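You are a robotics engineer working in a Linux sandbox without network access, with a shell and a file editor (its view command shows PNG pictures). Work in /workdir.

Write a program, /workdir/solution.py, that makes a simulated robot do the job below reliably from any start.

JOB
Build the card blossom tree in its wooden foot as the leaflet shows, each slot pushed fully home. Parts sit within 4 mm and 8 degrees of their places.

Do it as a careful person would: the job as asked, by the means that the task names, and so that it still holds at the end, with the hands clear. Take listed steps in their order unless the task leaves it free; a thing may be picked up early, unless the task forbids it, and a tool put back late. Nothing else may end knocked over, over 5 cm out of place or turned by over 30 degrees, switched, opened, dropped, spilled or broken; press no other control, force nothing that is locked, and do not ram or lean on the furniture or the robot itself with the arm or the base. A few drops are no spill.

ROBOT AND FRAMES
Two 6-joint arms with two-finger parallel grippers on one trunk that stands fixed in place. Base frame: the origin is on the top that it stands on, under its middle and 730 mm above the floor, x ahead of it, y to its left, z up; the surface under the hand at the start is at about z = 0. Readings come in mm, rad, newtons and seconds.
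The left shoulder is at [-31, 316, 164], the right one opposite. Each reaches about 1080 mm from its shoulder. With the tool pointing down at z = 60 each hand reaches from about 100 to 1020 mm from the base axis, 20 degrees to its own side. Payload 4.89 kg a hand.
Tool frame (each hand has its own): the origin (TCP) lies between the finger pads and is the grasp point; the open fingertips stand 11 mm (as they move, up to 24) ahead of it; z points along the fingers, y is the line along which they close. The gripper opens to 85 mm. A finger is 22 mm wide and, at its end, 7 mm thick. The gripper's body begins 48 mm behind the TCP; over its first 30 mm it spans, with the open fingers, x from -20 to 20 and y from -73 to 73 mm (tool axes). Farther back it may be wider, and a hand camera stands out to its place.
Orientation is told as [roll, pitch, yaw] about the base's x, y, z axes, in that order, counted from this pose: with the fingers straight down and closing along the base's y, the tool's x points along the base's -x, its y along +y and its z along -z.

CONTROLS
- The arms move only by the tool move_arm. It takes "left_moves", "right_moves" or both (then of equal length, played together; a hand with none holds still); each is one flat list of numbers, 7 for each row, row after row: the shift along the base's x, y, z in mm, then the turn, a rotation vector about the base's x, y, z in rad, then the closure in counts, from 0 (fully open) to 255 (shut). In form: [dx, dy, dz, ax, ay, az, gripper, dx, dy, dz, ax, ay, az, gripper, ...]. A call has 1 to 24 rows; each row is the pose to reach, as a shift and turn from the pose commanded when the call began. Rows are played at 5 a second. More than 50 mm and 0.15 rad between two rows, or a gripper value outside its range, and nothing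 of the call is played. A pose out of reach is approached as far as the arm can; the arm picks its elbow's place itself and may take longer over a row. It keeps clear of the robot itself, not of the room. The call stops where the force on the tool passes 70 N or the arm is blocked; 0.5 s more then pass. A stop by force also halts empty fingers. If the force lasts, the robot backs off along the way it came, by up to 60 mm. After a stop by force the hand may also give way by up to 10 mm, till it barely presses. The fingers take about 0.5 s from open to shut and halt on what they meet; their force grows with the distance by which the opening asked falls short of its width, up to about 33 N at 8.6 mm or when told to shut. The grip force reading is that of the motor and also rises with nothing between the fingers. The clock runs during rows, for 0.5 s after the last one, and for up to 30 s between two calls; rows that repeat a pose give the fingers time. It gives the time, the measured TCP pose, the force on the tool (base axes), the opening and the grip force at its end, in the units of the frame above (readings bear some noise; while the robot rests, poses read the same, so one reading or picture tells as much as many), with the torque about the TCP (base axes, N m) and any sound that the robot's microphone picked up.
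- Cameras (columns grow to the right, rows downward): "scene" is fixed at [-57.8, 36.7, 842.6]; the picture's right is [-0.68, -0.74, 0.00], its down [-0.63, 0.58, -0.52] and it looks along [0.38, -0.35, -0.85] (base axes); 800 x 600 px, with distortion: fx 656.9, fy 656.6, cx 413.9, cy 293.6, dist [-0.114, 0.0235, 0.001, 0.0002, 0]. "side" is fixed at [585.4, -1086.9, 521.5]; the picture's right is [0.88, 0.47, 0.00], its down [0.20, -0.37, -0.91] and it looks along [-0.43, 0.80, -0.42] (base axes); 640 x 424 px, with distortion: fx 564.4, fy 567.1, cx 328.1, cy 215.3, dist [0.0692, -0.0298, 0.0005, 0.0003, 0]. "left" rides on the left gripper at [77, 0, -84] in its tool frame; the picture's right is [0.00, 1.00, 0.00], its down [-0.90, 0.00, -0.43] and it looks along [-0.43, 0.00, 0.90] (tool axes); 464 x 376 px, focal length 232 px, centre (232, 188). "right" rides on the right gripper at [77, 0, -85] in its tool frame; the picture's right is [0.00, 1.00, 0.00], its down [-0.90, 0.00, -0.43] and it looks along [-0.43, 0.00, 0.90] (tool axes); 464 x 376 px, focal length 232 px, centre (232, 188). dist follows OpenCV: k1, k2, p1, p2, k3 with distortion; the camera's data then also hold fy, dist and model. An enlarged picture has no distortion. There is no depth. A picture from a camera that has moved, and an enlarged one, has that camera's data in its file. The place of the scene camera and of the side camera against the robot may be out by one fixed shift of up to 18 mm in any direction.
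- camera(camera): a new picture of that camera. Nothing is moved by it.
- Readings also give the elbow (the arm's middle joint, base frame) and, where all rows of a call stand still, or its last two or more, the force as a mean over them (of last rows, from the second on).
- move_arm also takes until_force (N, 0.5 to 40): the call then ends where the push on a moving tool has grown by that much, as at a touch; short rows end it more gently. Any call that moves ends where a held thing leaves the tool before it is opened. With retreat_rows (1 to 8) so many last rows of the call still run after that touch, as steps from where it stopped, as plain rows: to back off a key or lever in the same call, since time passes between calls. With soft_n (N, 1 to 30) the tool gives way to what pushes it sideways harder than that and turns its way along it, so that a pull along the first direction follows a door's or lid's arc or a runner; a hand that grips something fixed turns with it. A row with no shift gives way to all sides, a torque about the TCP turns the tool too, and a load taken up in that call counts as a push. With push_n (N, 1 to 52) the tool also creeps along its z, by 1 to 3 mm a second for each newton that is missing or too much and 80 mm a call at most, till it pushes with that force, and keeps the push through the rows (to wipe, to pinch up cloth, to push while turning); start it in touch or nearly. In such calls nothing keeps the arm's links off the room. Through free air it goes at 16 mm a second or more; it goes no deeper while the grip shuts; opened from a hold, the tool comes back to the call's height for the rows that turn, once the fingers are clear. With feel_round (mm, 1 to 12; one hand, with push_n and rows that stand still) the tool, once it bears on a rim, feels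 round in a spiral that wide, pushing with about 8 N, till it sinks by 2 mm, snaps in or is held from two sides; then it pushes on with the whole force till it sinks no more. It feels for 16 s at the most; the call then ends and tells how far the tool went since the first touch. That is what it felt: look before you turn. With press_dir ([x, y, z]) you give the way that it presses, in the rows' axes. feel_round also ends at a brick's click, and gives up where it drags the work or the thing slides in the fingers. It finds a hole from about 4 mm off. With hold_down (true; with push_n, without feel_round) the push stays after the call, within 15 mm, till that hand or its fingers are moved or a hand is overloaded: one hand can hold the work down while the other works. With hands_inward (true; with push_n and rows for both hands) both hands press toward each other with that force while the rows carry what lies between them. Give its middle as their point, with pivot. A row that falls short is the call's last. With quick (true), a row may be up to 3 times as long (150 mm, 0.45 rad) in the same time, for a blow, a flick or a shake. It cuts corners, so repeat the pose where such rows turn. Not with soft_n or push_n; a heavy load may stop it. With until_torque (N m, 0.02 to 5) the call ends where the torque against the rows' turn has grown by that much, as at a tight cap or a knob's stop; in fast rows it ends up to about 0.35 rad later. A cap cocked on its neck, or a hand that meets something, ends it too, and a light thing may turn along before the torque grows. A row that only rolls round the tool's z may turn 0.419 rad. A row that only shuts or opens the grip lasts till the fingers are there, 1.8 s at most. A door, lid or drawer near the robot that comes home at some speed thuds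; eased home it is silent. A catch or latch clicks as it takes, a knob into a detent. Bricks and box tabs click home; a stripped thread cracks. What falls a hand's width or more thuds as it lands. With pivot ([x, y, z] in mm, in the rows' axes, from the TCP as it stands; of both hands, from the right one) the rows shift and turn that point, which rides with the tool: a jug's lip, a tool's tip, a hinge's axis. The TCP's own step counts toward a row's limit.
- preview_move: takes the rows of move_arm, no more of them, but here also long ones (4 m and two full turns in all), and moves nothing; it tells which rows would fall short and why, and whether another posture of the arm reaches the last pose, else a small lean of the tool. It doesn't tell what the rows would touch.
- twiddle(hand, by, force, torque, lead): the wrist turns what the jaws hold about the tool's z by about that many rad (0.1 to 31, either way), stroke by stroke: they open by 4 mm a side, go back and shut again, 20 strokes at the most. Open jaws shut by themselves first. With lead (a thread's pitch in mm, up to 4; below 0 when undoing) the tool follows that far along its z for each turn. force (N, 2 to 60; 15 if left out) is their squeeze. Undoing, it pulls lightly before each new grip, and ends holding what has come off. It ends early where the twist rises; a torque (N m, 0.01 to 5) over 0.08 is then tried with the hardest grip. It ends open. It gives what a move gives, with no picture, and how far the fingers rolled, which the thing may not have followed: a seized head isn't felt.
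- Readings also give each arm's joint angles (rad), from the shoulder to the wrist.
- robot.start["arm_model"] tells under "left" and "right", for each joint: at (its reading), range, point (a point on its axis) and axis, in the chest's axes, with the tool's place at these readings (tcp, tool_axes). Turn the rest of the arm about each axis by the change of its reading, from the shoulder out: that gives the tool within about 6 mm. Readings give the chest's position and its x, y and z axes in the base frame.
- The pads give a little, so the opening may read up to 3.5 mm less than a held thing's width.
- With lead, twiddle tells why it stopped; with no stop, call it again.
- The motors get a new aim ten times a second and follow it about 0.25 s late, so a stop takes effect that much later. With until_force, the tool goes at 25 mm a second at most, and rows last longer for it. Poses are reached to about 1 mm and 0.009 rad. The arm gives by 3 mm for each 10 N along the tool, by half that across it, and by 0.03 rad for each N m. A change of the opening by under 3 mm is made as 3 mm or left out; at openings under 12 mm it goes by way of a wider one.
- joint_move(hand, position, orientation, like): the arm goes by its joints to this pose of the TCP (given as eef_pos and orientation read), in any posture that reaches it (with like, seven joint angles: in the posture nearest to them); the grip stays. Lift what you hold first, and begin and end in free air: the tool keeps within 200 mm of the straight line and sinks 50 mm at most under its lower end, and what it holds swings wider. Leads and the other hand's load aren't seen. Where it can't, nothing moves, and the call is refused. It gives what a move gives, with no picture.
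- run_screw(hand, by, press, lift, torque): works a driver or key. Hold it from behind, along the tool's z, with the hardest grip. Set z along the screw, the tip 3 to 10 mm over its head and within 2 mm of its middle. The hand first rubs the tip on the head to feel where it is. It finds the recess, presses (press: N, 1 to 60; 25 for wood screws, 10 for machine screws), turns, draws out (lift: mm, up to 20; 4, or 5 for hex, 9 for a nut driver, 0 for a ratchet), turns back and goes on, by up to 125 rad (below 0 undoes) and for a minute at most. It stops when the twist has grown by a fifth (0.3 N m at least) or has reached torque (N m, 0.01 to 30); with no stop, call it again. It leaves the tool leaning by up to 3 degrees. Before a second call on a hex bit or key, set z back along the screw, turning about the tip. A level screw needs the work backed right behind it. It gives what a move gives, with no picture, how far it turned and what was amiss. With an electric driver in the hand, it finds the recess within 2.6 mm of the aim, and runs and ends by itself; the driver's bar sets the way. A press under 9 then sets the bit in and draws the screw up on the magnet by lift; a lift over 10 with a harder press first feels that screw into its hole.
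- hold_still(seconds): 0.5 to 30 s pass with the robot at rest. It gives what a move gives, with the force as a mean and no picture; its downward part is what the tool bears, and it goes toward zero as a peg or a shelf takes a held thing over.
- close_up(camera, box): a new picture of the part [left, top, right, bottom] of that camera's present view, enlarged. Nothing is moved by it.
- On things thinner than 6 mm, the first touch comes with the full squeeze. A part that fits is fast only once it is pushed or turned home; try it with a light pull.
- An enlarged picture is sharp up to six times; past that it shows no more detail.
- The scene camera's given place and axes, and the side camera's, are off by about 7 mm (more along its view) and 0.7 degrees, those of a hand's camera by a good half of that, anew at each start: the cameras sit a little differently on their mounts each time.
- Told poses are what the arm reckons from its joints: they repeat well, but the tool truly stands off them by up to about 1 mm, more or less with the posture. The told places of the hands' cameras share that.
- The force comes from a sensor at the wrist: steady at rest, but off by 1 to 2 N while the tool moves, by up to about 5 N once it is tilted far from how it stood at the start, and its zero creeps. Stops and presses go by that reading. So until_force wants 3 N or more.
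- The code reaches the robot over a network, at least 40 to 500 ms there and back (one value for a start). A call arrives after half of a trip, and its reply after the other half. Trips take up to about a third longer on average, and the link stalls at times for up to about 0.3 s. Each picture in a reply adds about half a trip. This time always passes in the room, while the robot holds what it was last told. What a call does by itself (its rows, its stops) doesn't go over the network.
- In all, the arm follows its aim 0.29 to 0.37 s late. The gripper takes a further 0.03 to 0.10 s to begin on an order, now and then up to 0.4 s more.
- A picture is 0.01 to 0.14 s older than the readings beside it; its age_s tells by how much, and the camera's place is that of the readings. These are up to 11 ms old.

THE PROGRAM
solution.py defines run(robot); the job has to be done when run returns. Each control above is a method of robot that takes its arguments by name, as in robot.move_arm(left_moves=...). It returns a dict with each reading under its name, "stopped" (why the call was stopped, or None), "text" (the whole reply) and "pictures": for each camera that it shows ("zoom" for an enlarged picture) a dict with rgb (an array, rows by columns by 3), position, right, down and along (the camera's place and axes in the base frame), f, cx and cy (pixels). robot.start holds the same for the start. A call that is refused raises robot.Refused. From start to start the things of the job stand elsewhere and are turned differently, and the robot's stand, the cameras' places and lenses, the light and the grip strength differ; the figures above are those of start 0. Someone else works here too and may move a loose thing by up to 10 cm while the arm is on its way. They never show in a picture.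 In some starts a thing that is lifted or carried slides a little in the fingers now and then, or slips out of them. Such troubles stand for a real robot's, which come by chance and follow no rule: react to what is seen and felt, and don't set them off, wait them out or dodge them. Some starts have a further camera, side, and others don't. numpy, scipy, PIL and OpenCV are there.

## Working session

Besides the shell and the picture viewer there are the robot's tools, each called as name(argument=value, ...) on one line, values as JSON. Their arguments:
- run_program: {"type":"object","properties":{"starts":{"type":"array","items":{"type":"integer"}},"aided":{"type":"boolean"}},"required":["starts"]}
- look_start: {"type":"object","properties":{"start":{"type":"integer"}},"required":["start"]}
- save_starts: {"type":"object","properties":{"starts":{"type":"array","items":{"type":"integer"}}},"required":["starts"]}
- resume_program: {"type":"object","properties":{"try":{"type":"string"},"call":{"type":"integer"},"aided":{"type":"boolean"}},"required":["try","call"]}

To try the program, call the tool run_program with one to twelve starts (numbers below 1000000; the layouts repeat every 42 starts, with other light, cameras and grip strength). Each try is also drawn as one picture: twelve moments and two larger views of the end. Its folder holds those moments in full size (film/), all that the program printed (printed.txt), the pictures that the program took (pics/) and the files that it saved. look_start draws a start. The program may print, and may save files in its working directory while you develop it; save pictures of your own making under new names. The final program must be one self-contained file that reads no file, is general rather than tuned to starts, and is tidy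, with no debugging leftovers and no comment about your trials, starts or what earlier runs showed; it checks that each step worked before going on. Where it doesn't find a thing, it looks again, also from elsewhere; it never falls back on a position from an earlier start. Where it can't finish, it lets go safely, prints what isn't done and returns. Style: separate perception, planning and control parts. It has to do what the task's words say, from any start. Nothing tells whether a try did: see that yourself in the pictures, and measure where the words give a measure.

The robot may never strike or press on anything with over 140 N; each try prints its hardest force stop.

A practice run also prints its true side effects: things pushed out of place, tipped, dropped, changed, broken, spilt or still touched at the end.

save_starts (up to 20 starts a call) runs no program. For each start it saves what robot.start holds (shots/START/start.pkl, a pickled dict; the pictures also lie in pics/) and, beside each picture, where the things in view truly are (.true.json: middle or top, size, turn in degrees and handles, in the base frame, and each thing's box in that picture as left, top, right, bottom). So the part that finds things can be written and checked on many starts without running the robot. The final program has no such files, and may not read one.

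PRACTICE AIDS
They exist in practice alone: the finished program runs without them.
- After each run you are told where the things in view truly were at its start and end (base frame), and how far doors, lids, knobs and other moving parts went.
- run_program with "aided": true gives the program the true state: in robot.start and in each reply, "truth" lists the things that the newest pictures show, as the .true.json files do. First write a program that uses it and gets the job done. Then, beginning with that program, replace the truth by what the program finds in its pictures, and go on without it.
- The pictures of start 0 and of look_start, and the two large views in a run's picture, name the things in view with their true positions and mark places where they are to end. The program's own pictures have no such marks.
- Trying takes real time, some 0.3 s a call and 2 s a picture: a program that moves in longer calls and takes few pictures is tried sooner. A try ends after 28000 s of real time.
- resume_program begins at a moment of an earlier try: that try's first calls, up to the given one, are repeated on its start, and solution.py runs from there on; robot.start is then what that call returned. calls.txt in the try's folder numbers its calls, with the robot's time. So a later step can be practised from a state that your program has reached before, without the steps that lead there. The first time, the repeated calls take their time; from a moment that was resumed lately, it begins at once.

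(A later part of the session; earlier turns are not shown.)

```bash
cd /workdir; cat dev/src/40_scene.py dev/src/60_paths.py
```

```text
# ======================================================================================
# What the program knows about the table, and how much room that leaves
# ======================================================================================

WALL_X = 700.0
CLUTTER_HEIGHT = 146.0
UNSEEN_HEIGHT = 270.0
FAR = 60.0
OWN_ARM_MARGIN, OWN_PEDESTAL_MARGIN = 29.0, 16.0
ROOTS = ("foot", "stand", "rack5", "rack4", "leaflet")


@dataclass(frozen=True)
class Thing:
    """A thing on the table, in a hand, or on another thing.

    seat is its due pose in the frame of what it rests on; on the table, that is its home.
    """
    kind: str
    pose: np.ndarray
    on: str = None
    colour: str = None
    seat: np.ndarray = None

    @property
    def shape(self):
        return SHAPES[self.kind]


@dataclass(frozen=True)
class ArmState:
    """Joints and opening of an arm; what it holds, and that part's pose in the tool frame.

    barred lists joint angles at which the arm was stopped; plans keep away from them.
    """
    joints: np.ndarray
    opening: float = 85.0
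    part: str = None
    hold: np.ndarray = None
    barred: tuple = ()


def moved_things(things, name, new_pose):
    """The things with one of them at a new pose; all that rests on it goes along."""
    change = new_pose @ inverse(things[name].pose)
    things = {**things, name: replace(things[name], pose=new_pose)}
    for other in [other for other, thing in things.items() if thing.on == name]:
        things = moved_things(things, other, change @ things[other].pose)
    return things


def sphere_gaps(a, b):
    """For each sphere of a (n, m, 4), the gap to the nearest sphere of b ((n,) k, 4)."""
    centres = np.swapaxes(b[..., :3], -1, -2)
    squares = (a[..., :3] ** 2).sum(-1)[..., None] + (centres ** 2).sum(-2)[..., None, :] - 2 * a[..., :3] @ centres
    return (np.sqrt(np.maximum(squares, 0)) - b[..., None, :, 3]).min(-1) - a[..., 3]


def placed_spheres(tools, spheres):
    centres = spheres[:, :3] @ np.swapaxes(tools[:, :3, :3], 1, 2) + tools[:, None, :3, 3]
    return np.concatenate([centres, np.broadcast_to(spheres[:, 3:], centres.shape[:2] + (1,))], axis=-1)


@dataclass(frozen=True, eq=False)
class Scene:
    """Things by name, the state of both arms, and whether all things on the table have been found.

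    least_room is the gap that plans leave to an arm's links, its gripper and its load.
    Changes give a new scene, so plans can look ahead.
    """
    things: dict
    arms: dict
    known: bool = True
    least_room: tuple = (8.0, 2.0, 2.0)

    def with_thing(self, name, thing):
        return replace(self, things={**self.things, name: thing})

    def with_arm(self, hand, **changes):
        return replace(self, arms={**self.arms, hand: replace(self.arms[hand], **changes)})

    def barring(self, hand, *joints):
        return self.with_arm(hand, barred=self.arms[hand].barred + joints)

    def moved(self, name, new_pose):
        return replace(self, things=moved_things(self.things, name, new_pose))

    def found_at(self, name, place):
        """The scene with a thing found at a new place on the table; its home goes along."""
        thing = self.things[name]
        return self.with_thing(name, replace(thing, seat=place @ inverse(thing.pose) @ thing.seat)).moved(name, place)

    def without(self, name):
        return replace(self, things={key: thing for key, thing in self.things.items() if key != name})

    def taken(self, hand, name, hold):
        scene = self.with_thing(name, replace(self.things[name], on=hand))
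        return scene.with_arm(hand, part=name, hold=hold, opening=CARD_THICKNESS)

    def seated(self, name, on, seat):
        """The scene with a part let go in a seat, which is a pose in the frame of what it rests on."""
        thing = self.things[name]
        scene = self.with_thing(name, replace(thing, pose=self.things[on].pose @ seat, on=on, seat=seat))
        return scene.with_arm(thing.on, part=None, hold=None) if thing.on in HANDS else scene

    def root(self, name):
        """The thing on the table that carries this one."""
        on = self.things[name].on
        return self.root(on) if on in self.things else name

    def group(self, name):
        """A thing on the table and all that it carries."""
        return [other for other in self.things if self.root(other) == name]

    def tool(self, hand):
        return forward_kinematics(hand, self.arms[hand].joints)[0]

    def pose_of(self, name):
        thing = self.things[name]
        return self.tool(thing.on) @ self.arms[thing.on].hold if thing.on in HANDS else thing.pose

    def posed_things(self):
        """The things, with those in a hand at the poses that the hands give them."""
        return {name: replace(thing, pose=self.pose_of(name)) for name, thing in self.things.items()}

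    def arm_spheres(self, hand, shell_only=False):
        """Spheres around an arm and its gripper as they stand, and around its pedestal."""
        arm = self.arms[hand]
        links = link_spheres(hand, arm.joints)[0]
        return np.concatenate([links if shell_only else padded(links), pedestal_spheres(hand),
                               placed_spheres(self.tool(hand)[None], hand_spheres(arm.opening))[0]])

    def room_gaps(self, spheres):
        """Gaps to the table, the wall, and the space beside the racks where other things stand."""
        x, y, z, radius = np.moveaxis(spheres, -1, 0)
        gaps = np.minimum(z, WALL_X - x)
        if not self.known:
            near_base = np.hypot(x - ARM_BASE[0], np.abs(y) + ARM_BASE[1]) < 270
            gaps = np.minimum(gaps, z - np.where(near_base, 0, UNSEEN_HEIGHT))
        racks = [apply(self.things[rack].pose, SHAPES[rack].footprint)[:, 1].max() for rack in RACKS if rack in self.things]
        if racks:
            beside = np.maximum(max(racks) + 15 - y, 300 - x)
            gaps = np.minimum(gaps, np.maximum(beside, z - CLUTTER_HEIGHT))
        behind = np.maximum(np.maximum(470 + 0.6 * z - x, z - 270), -y)
        return np.minimum(gaps, behind) - radius

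    def thing_gaps(self, spheres, skip=()):
        gaps = np.full(spheres.shape[:-1], FAR)
        for name, thing in self.things.items():
            if name in skip:
                continue
            frame, shape = self.pose_of(name), thing.shape
            offsets = spheres[..., :3] - apply(frame, shape.centre)
            near = (offsets ** 2).sum(-1) < (shape.radius + spheres[..., 3] + FAR) ** 2
            if near.any():
                local = offsets[near] @ frame[:3, :3] + shape.centre
                gaps[near] = np.minimum(gaps[near], shape.distance(local) - spheres[near][:, 3])
        return gaps

    def clearances(self, hand, joints, touching=(), alone=False):
        """Smallest gaps of an arm's links, its gripper and its load, for each row of joints.

        The load may touch the things named in touching. With alone, the other arm is
        taken to be out of the way.
        """
        arm, other = self.arms[hand], self.arms[OTHER[hand]]
        joints = np.atleast_2d(joints)
        tools = forward_kinematics(hand, joints)
        shell = link_spheres(hand, joints)
        links = padded(shell)
        gripper = placed_spheres(tools, hand_spheres(arm.opening))
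        skip = {arm.part, other.part} if alone else {arm.part}
        other_arm = pedestal_spheres(OTHER[hand]) if alone else self.arm_spheres(OTHER[hand])

        def outside(spheres, ignored):
            return self.thing_gaps(spheres, ignored), self.room_gaps(spheres), sphere_gaps(spheres, other_arm)

        def least(*gaps):
            return np.min([column.min(1) for column in gaps], axis=0)

        link_gaps = least(*outside(links, skip), sphere_gaps(shell, MAST_SPHERES),
                          sphere_gaps(shell[:, LOWER_LINKS], TRUNK_SPHERES) + 6,
                          sphere_gaps(shell[:, NECK_LINKS], links[:, UPPER_LINKS]) + 8,
                          sphere_gaps(shell[:, NECK_LINKS], pedestal_spheres(hand)) + 8)
        gripper_gaps = least(*outside(gripper, skip), sphere_gaps(gripper, RESERVED_SPHERES),
                             sphere_gaps(gripper, shell[:, MAIN_LINKS]) - OWN_ARM_MARGIN,
                             sphere_gaps(gripper, pedestal_spheres(hand)) - OWN_PEDESTAL_MARGIN)
        if not arm.part:
            return link_gaps, gripper_gaps, np.full(len(joints), FAR)
        load = placed_spheres(tools @ arm.hold, self.things[arm.part].shape.spheres())
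        return link_gaps, gripper_gaps, least(*outside(load, skip | set(touching)), sphere_gaps(load, links[:, :39]),
                                              sphere_gaps(load, np.r_[MAST_SPHERES, pedestal_spheres(hand)]))


# ======================================================================================
# Planning: paths through free air
# ======================================================================================

TRAVEL_ROOM = 22.0
LOAD_ROOM = 40.0
BARRED_REACH = 70.0
ROWS_PER_CALL = 23
JOINT_LEVERS = np.array([600.0, 700.0, 600.0, 400.0, 300.0, 150.0])


def joint_distance(a, b):
    """Roughly how far the hand travels between two sets of joint angles."""
    return np.linalg.norm((a - b) * JOINT_LEVERS, axis=-1)


def joint_line(a, b, step):
    return np.linspace(a, b, int(joint_distance(a, b) / step) + 2)


def bar_gaps(arm, joints):
    """How far each row of joints lies from the nearest barred posture, up to BARRED_REACH."""
    return joint_distance(joints[:, None], np.reshape(arm.barred, (-1, 6))).min(1, initial=BARRED_REACH)


def held_parts(scene):
    return [arm.part for arm in scene.arms.values() if arm.part]


def shoulder_gaps(scene, hand, headings):
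    """Gaps between the things on the table and the shoulder of an upright arm that swings round."""
    joints = np.c_[headings, np.tile(REST[1:], (len(headings), 1))]
    return scene.thing_gaps(padded(link_spheres(hand, joints))[:, UPPER_LINKS], held_parts(scene)).min(1)


def find_route(scene, hand, goal):
    """Joint angles of the corners of a free path to the goal, or None."""
    arm = scene.arms[hand]
    ends = np.array([arm.joints, goal])
    end_tools = forward_kinematics(hand, ends)
    end_gaps = np.array(scene.clearances(hand, ends)) - 1
    if end_gaps[:, 1].min() < 0:
        return None
    end_gaps[0] = np.minimum(end_gaps[0], shoulder_gaps(scene, hand, np.linspace(*ends[:, 0], 60)).min() - 1)
    least_heading = JOINT_LOW[0] if scene.known else ends[:, 0].min() - 0.01

    def free(joints):
        """The room asked for grows from what there is at both ends; a load gets more, as it may have slid."""
        tcp = forward_kinematics(hand, joints)[:, None, :3, 3]
        growth = np.array([0, 0.06, 0.06])[:, None, None] * np.linalg.norm(tcp - end_tools[:, :3, 3], axis=-1)
        wanted = np.minimum((end_gaps[:, None, :] + growth).min(-1), [[TRAVEL_ROOM], [TRAVEL_ROOM], [LOAD_ROOM]])
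        roomy = (np.array(scene.clearances(hand, joints)) >= wanted).all(0)
        from_ends = joint_distance(joints[:, None], ends)
        roomy &= bar_gaps(arm, joints) + 1 >= (bar_gaps(arm, ends) + 0.3 * from_ends).min(1, initial=BARRED_REACH)
        return roomy & (well_posed(joints) | (from_ends[:, 0] < 30)) & (joints[:, 0] >= least_heading)

    raised = [shifted(tool, np.outer((50, 120, 220, 350), UP)) for tool in end_tools]
    raised, reached = inverse_kinematics(hand, np.concatenate(raised))
    drawn_in = [np.r_[end[0], REST[1:5], end[5]] for end in ends]
    helpers = np.concatenate([raised[reached], drawn_in])
    random = np.random.default_rng(0)
    nodes, verdicts = ends, {}
    for spread in (0.15, 0.3, 0.5, 0.7):
        nodes = np.concatenate([nodes, helpers[free(helpers)]])
        route = shortest_route(nodes, verdicts, lambda a, b: free(joint_line(a, b, 14.0)).all())
        if route is not None:
            return route
        helpers = nodes[random.integers(len(nodes), size=30)] + random.normal(0, spread, (30, 6))
    return None


def shortest_route(nodes, verdicts, passable):
    """Shortest way from node 0 to node 1. Only edges of promising routes are checked."""
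    lengths = joint_distance(nodes[:, None], nodes) + 100
    for _ in range(150):
        for (a, b), verdict in verdicts.items():
            if not verdict:
                lengths[a, b] = lengths[b, a] = np.inf
        distances, previous = dijkstra(lengths, indices=1, return_predecessors=True)
        if np.isinf(distances[0]):
            return None
        route = [0]
        while route[-1] != 1:
            route.append(previous[route[-1]])
        for edge in zip(route, route[1:]):
            if edge not in verdicts:
                verdicts[edge] = passable(nodes[edge[0]], nodes[edge[1]])
            if not verdicts[edge]:
                break
        else:
            return nodes[route]
    return None


def route_legs(scene, hand, route):
    """A route as legs of tool poses at even times: slower where it is tight, and eased at both ends."""
    for a, b in zip(route, route[1:]):
        joints = joint_line(a, b, 10.0)
        tools = forward_kinematics(hand, joints)
        stride = np.clip(1.6 * np.min(scene.clearances(hand, joints)[1:], axis=0), 18, 46)[1:]
        shifts, turns = np.array([gap(*pair) for pair in zip(tools, tools[1:])]).T
        swings = np.abs(joints[1] - joints[0]).max()
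        times = np.r_[0, np.cumsum(np.maximum(np.maximum(shifts / stride, turns / 0.125), swings / 0.15))]
        legs = int(times[-1] / (ROWS_PER_CALL - 3)) + 1
        count = int(times[-1] / legs) + 3
        speeds = np.minimum(1, 0.36 * np.minimum(np.arange(count) + 1, count - np.arange(count)))
        for leg in range(legs):
            moments = (leg + np.cumsum(speeds) / speeds.sum()) * times[-1] / legs
            shares = np.interp(moments, times, np.linspace(0, 1, len(times)))
            yield forward_kinematics(hand, a + np.outer(shares, b - a))


@functools.lru_cache(maxsize=None)
def lowest_heading(scene, hand):
    """How far an arm can swing outward from rest before its shoulder meets something."""
    headings = np.linspace(REST[0], JOINT_LOW[0], 120)
    blocked = shoulder_gaps(scene, hand, headings) < scene.least_room[0]
    return headings[np.argmax(blocked)] if blocked.any() else JOINT_LOW[0]


def postures(scene, hand, tools):
    """Joint angles for these tool poses, and which of them the arm can get to."""
    joints, reached = inverse_kinematics(hand, tools)
    reached &= bar_gaps(scene.arms[hand], joints) >= BARRED_REACH
    return joints, reached & (joints[:, 0] > lowest_heading(scene, hand))


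def roomy_poses(scene, hand, tools):
    """Those of these tool poses at which a hand can stand with room around it."""
    joints, good = postures(scene, hand, tools)
    if good.any():
        links, *others = scene.clearances(hand, joints[good])
        good[good] = (links > scene.least_room[0] + 2) & (np.min(others, axis=0) > TRAVEL_ROOM)
    return np.reshape(tools, (-1, 4, 4))[good]


# ======================================================================================
# Planning: where to look from
# ======================================================================================

CLEAR_OF_FINGERS = 0.3
SURVEY_ROUNDS = [
    [((290, 60, 0), 520, -0.3, 0.1), ((320, -150, 0), 560, -0.5, 0.25), ((280, -480, 0), 630, -1.8, 0.58),
     ((260, -150, 0), 580, -2.7, 0.2)],
    [((250, 120, 0), 500, 1.6, 0.3), ((480, -220, 0), 560, -0.6, 0.45), ((250, -520, 0), 640, -1.5, 0.62),
     ((150, -150, 0), 520, 3.0, 0.4)]]


def viewing_tool(target, distance, azimuth, slope):
    """Tool pose whose camera sees the target, clear of the fingers, along an azimuth and a slope from straight down."""
    camera = level_pose(target[0], target[1], azimuth, target[2]) @ pose(turn=(0, -slope, 0))
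    camera = camera @ np.array([[0, 1, 0, 0], [1, 0, 0, 0], [0, 0, -1, distance], [0, 0, 0, 1]])
    return camera @ pose(turn=(-CLEAR_OF_FINGERS, 0, 0)) @ inverse(CAMERA_MOUNT)


def views_around(scene, hand, target, distances, slope):
    """Tool poses that see the target from up to six sides, at the first of the distances that leaves room."""
    views = []
    for side, azimuth in enumerate(np.radians(np.arange(-150, 151, 60))):
        choices = [viewing_tool(target, distance, azimuth + aside, slope)
                   for aside in (0, 0.35, -0.35) for distance in distances[side % len(distances)]]
        views += list(roomy_poses(scene, hand, choices)[:1])
    return sorted(views, key=lambda tool: inverse_kinematics(hand, tool)[0][0, 5])


def in_view(tools, points):
    """Whether points lie well within the picture of the hand's camera; one of the two may be many."""
    cameras = tools @ CAMERA_MOUNT
    local = ((points - cameras[..., :3, 3])[:, None, :] @ cameras[..., :3, :3])[:, 0]
    return (np.abs(local[:, :2]) * CAMERA_FOCAL < 0.42 * CAMERA_SIZE * local[:, 2:]).all(1)


def views_of_load(scene, viewer, root):
    """Tool poses that see the face of the part in the other hand and a thing beneath it, the best first."""
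    part = scene.arms[OTHER[viewer]].part
    frame, shape, base = scene.pose_of(part), scene.things[part].shape, scene.things[root]
    centre, outline = apply(frame, shape.centre), apply(frame, shape.spheres()[:, :3])
    corners = apply(base.pose, base.shape.footprint + (2 * base.shape.half[2] + 2) * UP)
    robot = np.concatenate([scene.arm_spheres(OTHER[viewer], shell_only=True), pedestal_spheres(viewer), MAST_SPHERES])

    def share_seen(tool, points):
        eye = (tool @ CAMERA_MOUNT)[:3, 3]
        hidden = ~in_view(tool, points) | spheres_hide(robot, eye, points)
        for thing in (thing for thing in scene.things.values() if thing.on not in HANDS):
            hidden |= thing.shape.hides(apply(inverse(thing.pose), eye), apply(inverse(thing.pose), points), 1.0)
        return 1 - hidden.mean()

    def merit(tool):
        way = (tool @ CAMERA_MOUNT)[:3, 3] - centre
        seen = share_seen(tool, outline) * (0.6 + 0.4 * share_seen(tool, corners))
        return abs(unit(way) @ frame[:3, 1]) * seen - np.linalg.norm(way) / 5000

    choices = [viewing_tool(0.6 * centre + 0.4 * base.pose[:3, 3], *view) for view in
               itertools.product((300, 400, 520), np.arange(18) * np.pi / 9, (0.6, 0.8, 1.0))]
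    rated = sorted(((merit(tool), tool) for tool in roomy_poses(scene, viewer, choices)), key=lambda pair: -pair[0])
    return [tool for value, tool in rated if value > 0.15]


def showing_poses(scene, hand, root):
    """Roomy tool poses, high over a thing, at which the other hand can see the part that this one holds."""
    arm = scene.arms[hand]
    x, y = scene.things[root].pose[:2, 3]
    turns = yaw_of(scene.pose_of(arm.part)) + np.array([0, 1, -1, 2, -2]) * np.pi / 4
    places = itertools.product(turns, (300, 380), (0, 130, -130), (0, 100))
    tools = [level_pose(x + ahead, y + aside, yaw, z) @ inverse(arm.hold) for yaw, z, aside, ahead in places]
    for tool in roomy_poses(scene, hand, tools)[::2]:
        if views_of_load(scene.with_arm(hand, joints=inverse_kinematics(hand, tool)[0][0]), OTHER[hand], root):
            yield tool
```

```bash
cd /workdir; cat dev/src/65_job_plan.py
```

```text
# ======================================================================================
# Planning: which hand takes which part, and how
# ======================================================================================

WORK_OPENING = 17.0
GOOD_ROOM = np.array([22.0, 6.5, 8.0])
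TIGHT_ROOM = (4.0, 0.5, 0.5)
TOUCHING_ROOM = (0.0, -5.0, -30.0)
HOVER_ROOM = 18.0
SECURE_DEPTH = 32
LONGEST_DRAG = 42.0
WIDEST_TWIST = 0.35
DRAG_COST = 8.0
FAIR_COST = 34.0
WAITING_COST = 4.0


@dataclass(frozen=True, eq=False)
class Grasp:
    """The tool's pose in the frame of a part, and how awkward that is."""
    tool: np.ndarray
    cost: float


@dataclass(frozen=True)
class Pick:
    """Takes a part out of its seat; rise is the height over the seat at which the hand hovers."""
    hand: str
    part: str
    grasp: Grasp
    rise: float


@dataclass(frozen=True)
class Place:
    """Puts the part in a hand into a seat, which is a pose in the frame of what it is to rest on."""
    hand: str
    part: str
    on: str
    seat: np.ndarray
    rise: float


@dataclass(frozen=True)
class Drag(Pick):
    """Draws a thing over the table to a goal, by a part that sits in it."""
    goal: np.ndarray


@dataclass(frozen=True)
class Press(Pick):
    """Grips a part that sits badly and pushes it home."""


def shallowness(shape, tool):
    """By how much a grasp falls short of the depth at which a part that slides down stays between the pads."""
    pad = apply(tool, list(itertools.product(np.linspace(-11, 11, 7), [0], np.linspace(-12, FINGERTIP, 10))))
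    slid = pad[:, ::2] + np.outer(np.arange(SECURE_DEPTH), (0, 1))[:, None]
    return np.logical_or.accumulate((shape.outline_distance(slid) > 0).all(1)).sum()


def grasps_round(kind, spots):
    """Grasps that lean in a part's plane, the handiest first.

    A spot is (x, z, how far beside it the fingers pass, how far beyond it they reach, cost); its mirror image is one too.
    """
    grasps = []
    for x, z, aside, depth, cost in sorted(set(spots) | {(-x, z, -aside, *rest) for x, z, aside, *rest in spots}):
        for lean, roll in itertools.product(range(-60, 61, 15), (0, np.pi)):
            tool = pose((x, 0, z), (0, np.radians(lean), 0)) @ pose((aside, 0, FINGERTIP - depth), (0, 0, roll)) @ TOOL_DOWN
            grasps.append(Grasp(tool, cost + (lean / 20) ** 2 + 0.45 * shallowness(SHAPES[kind], tool)))
    return sorted(grasps, key=lambda grasp: grasp.cost)


BRANCH_SPOTS = [(55, 149, 0, 16, 6), (105, 109, 0, 16, 14)]
GRASPS = {"short": grasps_round("short", [(0, 110, 0, 19, 0), (0, 118, 0, 12, 0)] + BRANCH_SPOTS),
          "tall": grasps_round("tall", [(0, 185, 0, 19, 0), (0, 193, 0, 12, 0)] + BRANCH_SPOTS),
          "disc": grasps_round("disc", [(6.5, 4, 11, 11, 0), (0, 0, 0, -5, 0)])}


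def cost_of(option):
    return option[0]


def passage(scenes, hand, joints, reached, touching=()):
    """Gaps (3, n) in all these scenes along a line of joint angles, as far as the arm can follow it."""
    smooth = np.r_[True, np.abs(np.diff(joints, axis=0)).max(1) < 0.3]
    joints = joints[np.logical_and.accumulate(reached & smooth)]
    gaps = np.full((3, len(joints)), FAR)
    for scene in scenes:
        if len(joints):
            gaps = np.minimum(gaps, scene.clearances(hand, joints, touching, alone=True))
        roomy = np.logical_and.accumulate((gaps.T >= scene.least_room).all(1))
        joints, gaps = joints[roomy], gaps[:, roomy]
    return gaps


def tightness(gaps):
    return 6 * (np.maximum(1 - gaps.min(1) / GOOD_ROOM, 0) ** 2).sum()


def blindness(scene, tool, root):
    """The cost of a pose from which the fingers hide much of a thing."""
    thing = scene.things[root]
    points, gripper = apply(thing.pose, thing.shape.edges.points), placed_spheres(tool[None], hand_spheres(10.0))[0]
    seen = in_view(tool, points) & ~spheres_hide(gripper, (tool @ CAMERA_MOUNT)[:3, 3], points)
    return 60 * max(0.55 - seen.mean(), 0)


def crosses_short_card(thing):
    return thing.kind == "tall" and thing.on == "foot"


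def freeing_rise(thing):
    """The lift that takes a seated part well clear of its seat."""
    return 150.0 if crosses_short_card(thing) else 45.0


@functools.lru_cache(maxsize=None)
def plausible_grasps(scene, hand, name):
    """The grasps with which a hand can stand at a seated part, and can see the seat from above."""
    thing = scene.things[name]
    grasps = GRASPS[thing.kind]
    tools = thing.pose @ np.array([grasp.tool for grasp in grasps])
    joints, good = postures(scene, hand, tools)
    good &= in_view(tools, thing.pose[:3, 3] - freeing_rise(thing) * UP)
    if good.any():
        gaps = scene.with_arm(hand, opening=WORK_OPENING).clearances(hand, joints[good], alone=True)
        good[good] = (np.transpose(gaps) >= scene.least_room).all(1)
    return set(itertools.compress(grasps, good))


@functools.lru_cache(maxsize=None)
def access(scene, hand, name, grasp):
    """Cost of taking a seated part out, or of putting it in, and the height to hover over its seat."""
    thing = scene.things[name]
    first = round(freeing_rise(thing) / 15)
    rises = 15.0 * np.arange(first + 7)
    tools = shifted(thing.pose @ grasp.tool, np.outer(rises, UP))
    scenes = scene.with_arm(hand, opening=WORK_OPENING), scene.taken(hand, name, inverse(grasp.tool))
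    supports = (thing.on, "short") if crosses_short_card(thing) else (thing.on,)
    gaps = passage(scenes, hand, *postures(scene, hand, tools), supports)
    if gaps.shape[1] <= first:
        return np.inf, None
    room = np.minimum(gaps[1:, first:].min(0), HOVER_ROOM)
    hover = first + np.argmax(room > room.max() - 2)
    unseen = blindness(scene, tools[hover], thing.on) if thing.kind in CARDS else 0.0
    return tightness(gaps[:, :hover + 1]) + unseen, rises[hover]


def best_transfer(source, target, hand, name, limit=np.inf):
    """Cost and grasp for taking a part from its seat in one scene to its seat in another."""
    best = None
    if source.arms[hand].part or source.things[name].on in HANDS:
        return np.inf, None
    for grasp in GRASPS[source.things[name].kind]:
        if grasp.cost >= limit:
            break
        if not all(grasp in plausible_grasps(scene, hand, name) for scene in (source, target)):
            continue
        cost = grasp.cost + access(source, hand, name, grasp)[0]
        if cost < limit:
            cost += access(target, hand, name, grasp)[0]
        if cost < limit:
            limit, best = cost, grasp
    return (limit if best else np.inf), best


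def carry(source, target, hand, name, limit=np.inf):
    """Cost and steps for one part, from where it is in one scene to its seat in another."""
    if source.arms[hand].part == name:
        cost, grasp, steps = None, Grasp(inverse(source.arms[hand].hold), 0.0), []
    else:
        cost, grasp = best_transfer(source, target, hand, name, limit)
        if grasp is None:
            return np.inf, []
        steps = [Pick(hand, name, grasp, access(source, hand, name, grasp)[1])]
    placing, rise = access(target, hand, name, grasp)
    return (cost if steps else placing), steps + [Place(hand, name, target.things[name].on, target.things[name].seat, rise)]


def cheapest_carry(source, targets, hands, name, limit=np.inf):
    best = (np.inf, [])
    for hand, target in itertools.product(hands, targets):
        option = carry(source, target, hand, name, min(limit, best[0]))
        if option[0] < best[0]:
            best = option
    return best


def quarter_in_foot(scene, card):
    return round(wrap(yaw_of(scene.things[card].pose) - yaw_of(scene.things["foot"].pose)) / (np.pi / 2))


def dragged(scene, name, goal):
    return scene if goal is None else scene.moved(name, goal)


def after(scene, steps):
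    """The scene once these steps are done."""
    for step in steps:
        if isinstance(step, Place):
            scene = scene.seated(step.part, step.on, step.seat)
        elif isinstance(step, Drag):
            scene = scene.moved(scene.root(step.part), step.goal)
    return scene


def plan_drag(scene, name, goal, hands=HANDS):
    """Cost and steps for drawing a thing on the table to a goal, if it has one."""
    if goal is None:
        return 0.0, []
    way = goal[:3, 3] - scene.things[name].pose[:3, 3]
    parts = [part for part, thing in scene.things.items() if thing.on == name]
    if not parts:
        return np.inf, []
    handle = "tall" if "tall" in parts else max(parts, key=lambda part: scene.things[part].pose[:3, 3] @ way)
    moved = scene.moved(name, goal)
    cost, grasp, hand = min((best_transfer(scene, moved, hand, handle, 12.0) + (hand,) for hand in hands), key=cost_of)
    if grasp is None:
        return np.inf, []
    return DRAG_COST + cost / 2, [Drag(hand, handle, grasp, access(scene, hand, handle, grasp)[1], goal)]


def plan_cards(scene, quarter, goal, limit):
    """Cost and steps for the cards that are not in the foot yet, and for drawing the foot to its goal.

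    quarter tells the short card's slot.
    """
    if scene.things["tall"].on == "foot":
        return plan_drag(scene, "foot", goal)
    started = scene.things["short"].on == "foot"
    halves = [scene] if started else [scene.seated("short", "foot", foot_seat(quarter + turn)) for turn in (0, 2)]
    half = dragged(halves[0], "foot", goal)
    trees = [half.seated("tall", "foot", foot_seat(quarter + turn)) for turn in (1, 3)]

    def short_card(source, targets, hands, room):
        cost, steps = (0.0, []) if started else cheapest_carry(source, targets, hands, "short", room)
        more, drag = plan_drag(after(source, steps), "foot", goal, hands) if cost < room else (0.0, [])
        return cost + more, steps + drag

    cost, tall = cheapest_carry(half, trees, HANDS, "tall", limit)
    more, short = short_card(scene, halves, HANDS, limit - cost)
    best = (cost + more, short + tall)
    if started or held_parts(scene):
        return best
    # The short card in the foot can bar the way back to the stand: then both are taken out first.
    no_short, no_tall = scene.without("short"), scene.without("tall")
    halves = [half.without("tall") for half in halves]
    for hand, tall_first in itertools.product(HANDS, (False, True)):
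        room = min(limit, best[0]) - WAITING_COST
        cost, tall = cheapest_carry(scene if tall_first else no_short, trees, [hand], "tall", room)
        more, short = short_card(no_tall if tall_first else scene, halves, [OTHER[hand]], room - cost)
        if cost + more < room:
            picks = tall[:1] + short[:1] if tall_first else short[:1] + tall[:1]
            best = (cost + more + WAITING_COST, picks + short[1:] + tall[1:])
    return best


def open_tips(scene):
    """The tips without a disc, in the leaflet's order."""
    return [tip for tip in TIPS
            if not any(thing.on == tip.card and gap(thing.seat, tip.seat())[0] < 1 for thing in scene.things.values())]


def plan_disc(scene, tip):
    """Cost and steps for one tip, if a disc is left for it. Each hand favours the discs on its own side."""
    discs = [name for name, thing in scene.things.items() if thing.colour == tip.colour and thing.on not in CARDS]
    best = (np.inf if discs else 0.0, [])
    discs = [name for name in discs if name in held_parts(scene)] or discs
    for hand, handicap in zip(HANDS, (0.0, 1.5)):
        for name in sorted(discs, key=lambda name: scene.things[name].pose[1, 3] * MIRROR[hand][1]):
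            targets = [scene.seated(name, tip.card, tip.seat() @ level_pose(0, 0, turn)) for turn in (0, np.pi)]
            cost, steps = cheapest_carry(scene, targets, [hand], name, best[0] - handicap - 0.5)
            if cost + handicap < best[0]:
                best = (cost + handicap, steps)
    return best


def plan_discs(scene, limit=np.inf):
    """Cost and steps for the open tips. A tip that the others bar is served first among its colour."""
    tips = open_tips(scene)
    for _ in range(4):
        cost, steps = 0.0, []
        for tip in tips:
            more, disc_steps = plan_disc(after(scene, steps), tip)
            cost, steps = cost + more, steps + disc_steps
            if cost >= limit:
                break
        else:
            return cost, steps
        first = [other.colour for other in tips].index(tip.colour)
        if np.isfinite(cost) or tips[first] == tip:
            break
        tips.insert(first, tips.pop(tips.index(tip)))
    return np.inf, []


def free_goals(scene, name, distances, directions, twists=(0,)):
    """Poses close to its home to which a thing can be drawn over the table without meeting another."""
    group = scene.group(name)
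    outline, _ = sample_outline(SHAPES[name].footprint[:, :2], 12.0)
    spheres = [np.c_[outline, np.tile((20.0, 2.0), (len(outline), 1))]]
    spheres += [placed_spheres((inverse(scene.things[name].pose) @ scene.things[part].pose)[None],
                               scene.things[part].shape.spheres())[0] for part in group if part != name]
    robot = np.concatenate([MAST_SPHERES] + [pedestal_spheres(hand) for hand in HANDS])
    for distance, direction, twist in itertools.product(distances, directions, twists):
        goal = scene.things[name].seat @ level_pose(distance * np.cos(direction), distance * np.sin(direction), twist)
        passed = placed_spheres(np.array([blend(scene.things[name].pose, goal, 0.5), goal]), np.concatenate(spheres))
        if min(scene.thing_gaps(passed, group).min(), sphere_gaps(passed, robot).min()) > 6:
            yield goal


def free_rack(scene, rack):
    """Steps after which each disc of a rack can be taken."""
    def open_to_a_hand(then):
        return all(any(np.isfinite(best_transfer(then, then, hand, disc)[0]) for hand in HANDS)
                   for disc in then.group(rack) if disc != rack)

    if not held_parts(scene) and not open_to_a_hand(scene):
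        for goal in free_goals(scene, rack, [LONGEST_DRAG], (np.pi / 2, -np.pi / 2)):
            cost, steps = plan_drag(scene, rack, goal)
            if np.isfinite(cost) and open_to_a_hand(after(scene, steps)):
                return steps
    return []


def with_cards_in(scene, quarter):
    """The scene as it will be once both cards are in the foot."""
    for turn, card in enumerate(CARDS):
        if scene.things[card].on != "foot":
            scene = scene.seated(card, "foot", foot_seat(quarter + turn))
    return scene


def roomy_foot_goals(scene, quarter):
    """Some goals for the foot, the first of which leave the hands most ways to reach the tree's tips."""
    def ways(goal):
        tree = with_cards_in(scene.moved("foot", goal), quarter)
        tips = [tip for tip in open_tips(tree) if tip.colour == "pink"] or open_tips(tree)
        trials = [tree.with_thing("trial", Thing("disc", np.eye(4))).seated("trial", tip.card, tip.seat()) for tip in tips]
        return min((sum(len(plausible_grasps(trial, hand, "trial")) for hand in HANDS) for trial in trials), default=1)

    def distance_from_arm(goal):
        return np.linalg.norm(goal[:3, 3] - ARM_BASE)

    goals = free_goals(scene, "foot", (LONGEST_DRAG / 2, LONGEST_DRAG), np.arange(16) * np.pi / 8,
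                       (0, WIDEST_TWIST, -WIDEST_TWIST))
    rated = [(ways(goal), goal) for goal in sorted(goals, key=distance_from_arm, reverse=True)[:36]]
    return [goal for count, goal in sorted(rated, key=cost_of, reverse=True) if count][:12]


def plan_trunk(scene):
    """The steps that put the cards in, with the foot where its tips can be reached; or None."""
    quarters = [quarter_in_foot(scene, "short")] if scene.things["short"].on == "foot" else [0, 1]
    best_cost, best_steps, trees = 1000.0, None, []

    def foot_goals():
        yield None
        for number, goal in enumerate(roomy_foot_goals(scene, quarters[0]) if best_cost > FAIR_COST else ()):
            if best_cost > FAIR_COST + 2 * (number + 1):
                yield goal

    for goal in foot_goals():
        for quarter in quarters:
            disc_cost = plan_discs(with_cards_in(dragged(scene, "foot", goal), quarter), best_cost)[0]
            if disc_cost < best_cost:
                trees.append((disc_cost, quarter, goal))
                cost, steps = plan_cards(scene, quarter, goal, best_cost - disc_cost)
                if disc_cost + cost < best_cost:
                    best_cost, best_steps = disc_cost + cost, steps
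    if best_cost < FAIR_COST + 2 * DRAG_COST:
        return best_steps
    for stand_goal in free_goals(scene, "stand", [LONGEST_DRAG], np.arange(8) * np.pi / 4):
        drag_cost, drag = plan_drag(scene, "stand", stand_goal)
        for disc_cost, quarter, goal in sorted(trees, key=cost_of)[:6]:
            spent = drag_cost + disc_cost
            if spent < best_cost:
                cost, steps = plan_cards(after(scene, drag), quarter, goal, best_cost - spent)
                if spent + cost < best_cost:
                    best_cost, best_steps = spent + cost, drag + steps
    return best_steps


def plan_job(scene):
    """The steps that finish the tree, or None. Things that stand too tight are drawn aside a little."""
    for cached in (access, plausible_grasps, lowest_heading):
        cached.cache_clear()
    if any(card not in scene.things for card in CARDS):
        return None
    steps = []
    for rack in RACKS:
        steps += free_rack(after(scene, steps), rack)
    trunk = plan_trunk(after(scene, steps))
    if trunk is None:
        return None
    cost, discs = plan_discs(after(scene, steps + trunk))
    return steps + trunk + discs if np.isfinite(cost) else None


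def plan_put_back(scene, hand, origin):
    """The step that returns the part in a hand to the seat that it came from, if there is a way."""
    name = scene.arms[hand].part
    seats = [origin.seat @ level_pose(0, 0, turn) for turn in (0, np.pi)]
    return cheapest_carry(scene, [scene.seated(name, origin.on, seat) for seat in seats], [hand], name)[1]


def plan_press(scene, name):
    """The step that pushes a part home, if there is a way."""
    return [Press(pick.hand, name, pick.grasp, pick.rise) for pick in cheapest_carry(scene, [scene], HANDS, name)[1][:1]]


def mating_pose(scene, step):
    """Where to set a part down. The tall card meets both the foot and the short card, which has some play in it."""
    seat = scene.things[step.on].pose @ step.seat
    if (step.part, step.on) != ("tall", "foot"):
        return seat
    crossing = (0, 0, CROSSING_HEIGHT)
    return shifted(seat, (apply(scene.things["short"].pose, crossing) - apply(seat, crossing)) * (0.5, 0.5, 0))


def free_spots(scene, hand):
    """Tool poses that hold a hand's part just over a free spot of the table, the roomiest first."""
    arm = scene.arms[hand]
    height = 30 - scene.things[arm.part].shape.outline[:, 1].min()
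    places = itertools.product(range(100, 550, 75), range(-650, 100, 75), np.arange(6) * np.pi / 3)
    tools = roomy_poses(scene, hand, [level_pose(*place, height) @ inverse(arm.hold) for place in places])
    centres = np.array([thing.pose[:2, 3] for thing in scene.things.values() if thing.on is None])
    return sorted(tools, key=lambda tool: -np.linalg.norm(centres - (tool @ arm.hold)[:2, 3], axis=1).min())


def lookout(scene, hand, hover):
    """The highest pose straight over a hovering hand's that leaves it as much room."""
    tools = shifted(hover, np.outer(np.arange(0, 121, 20), UP))
    joints, reached = inverse_kinematics(hand, tools)
    bars = bar_gaps(scene.arms[hand], joints)
    gaps = passage([replace(scene, least_room=TOUCHING_ROOM)], hand, joints, reached & (bars >= bars[0]))
    enough = (gaps >= np.minimum(gaps[:, :1], HOVER_ROOM) - 1).all(0)
    return tools[np.flatnonzero(enough).max(initial=0)]
```

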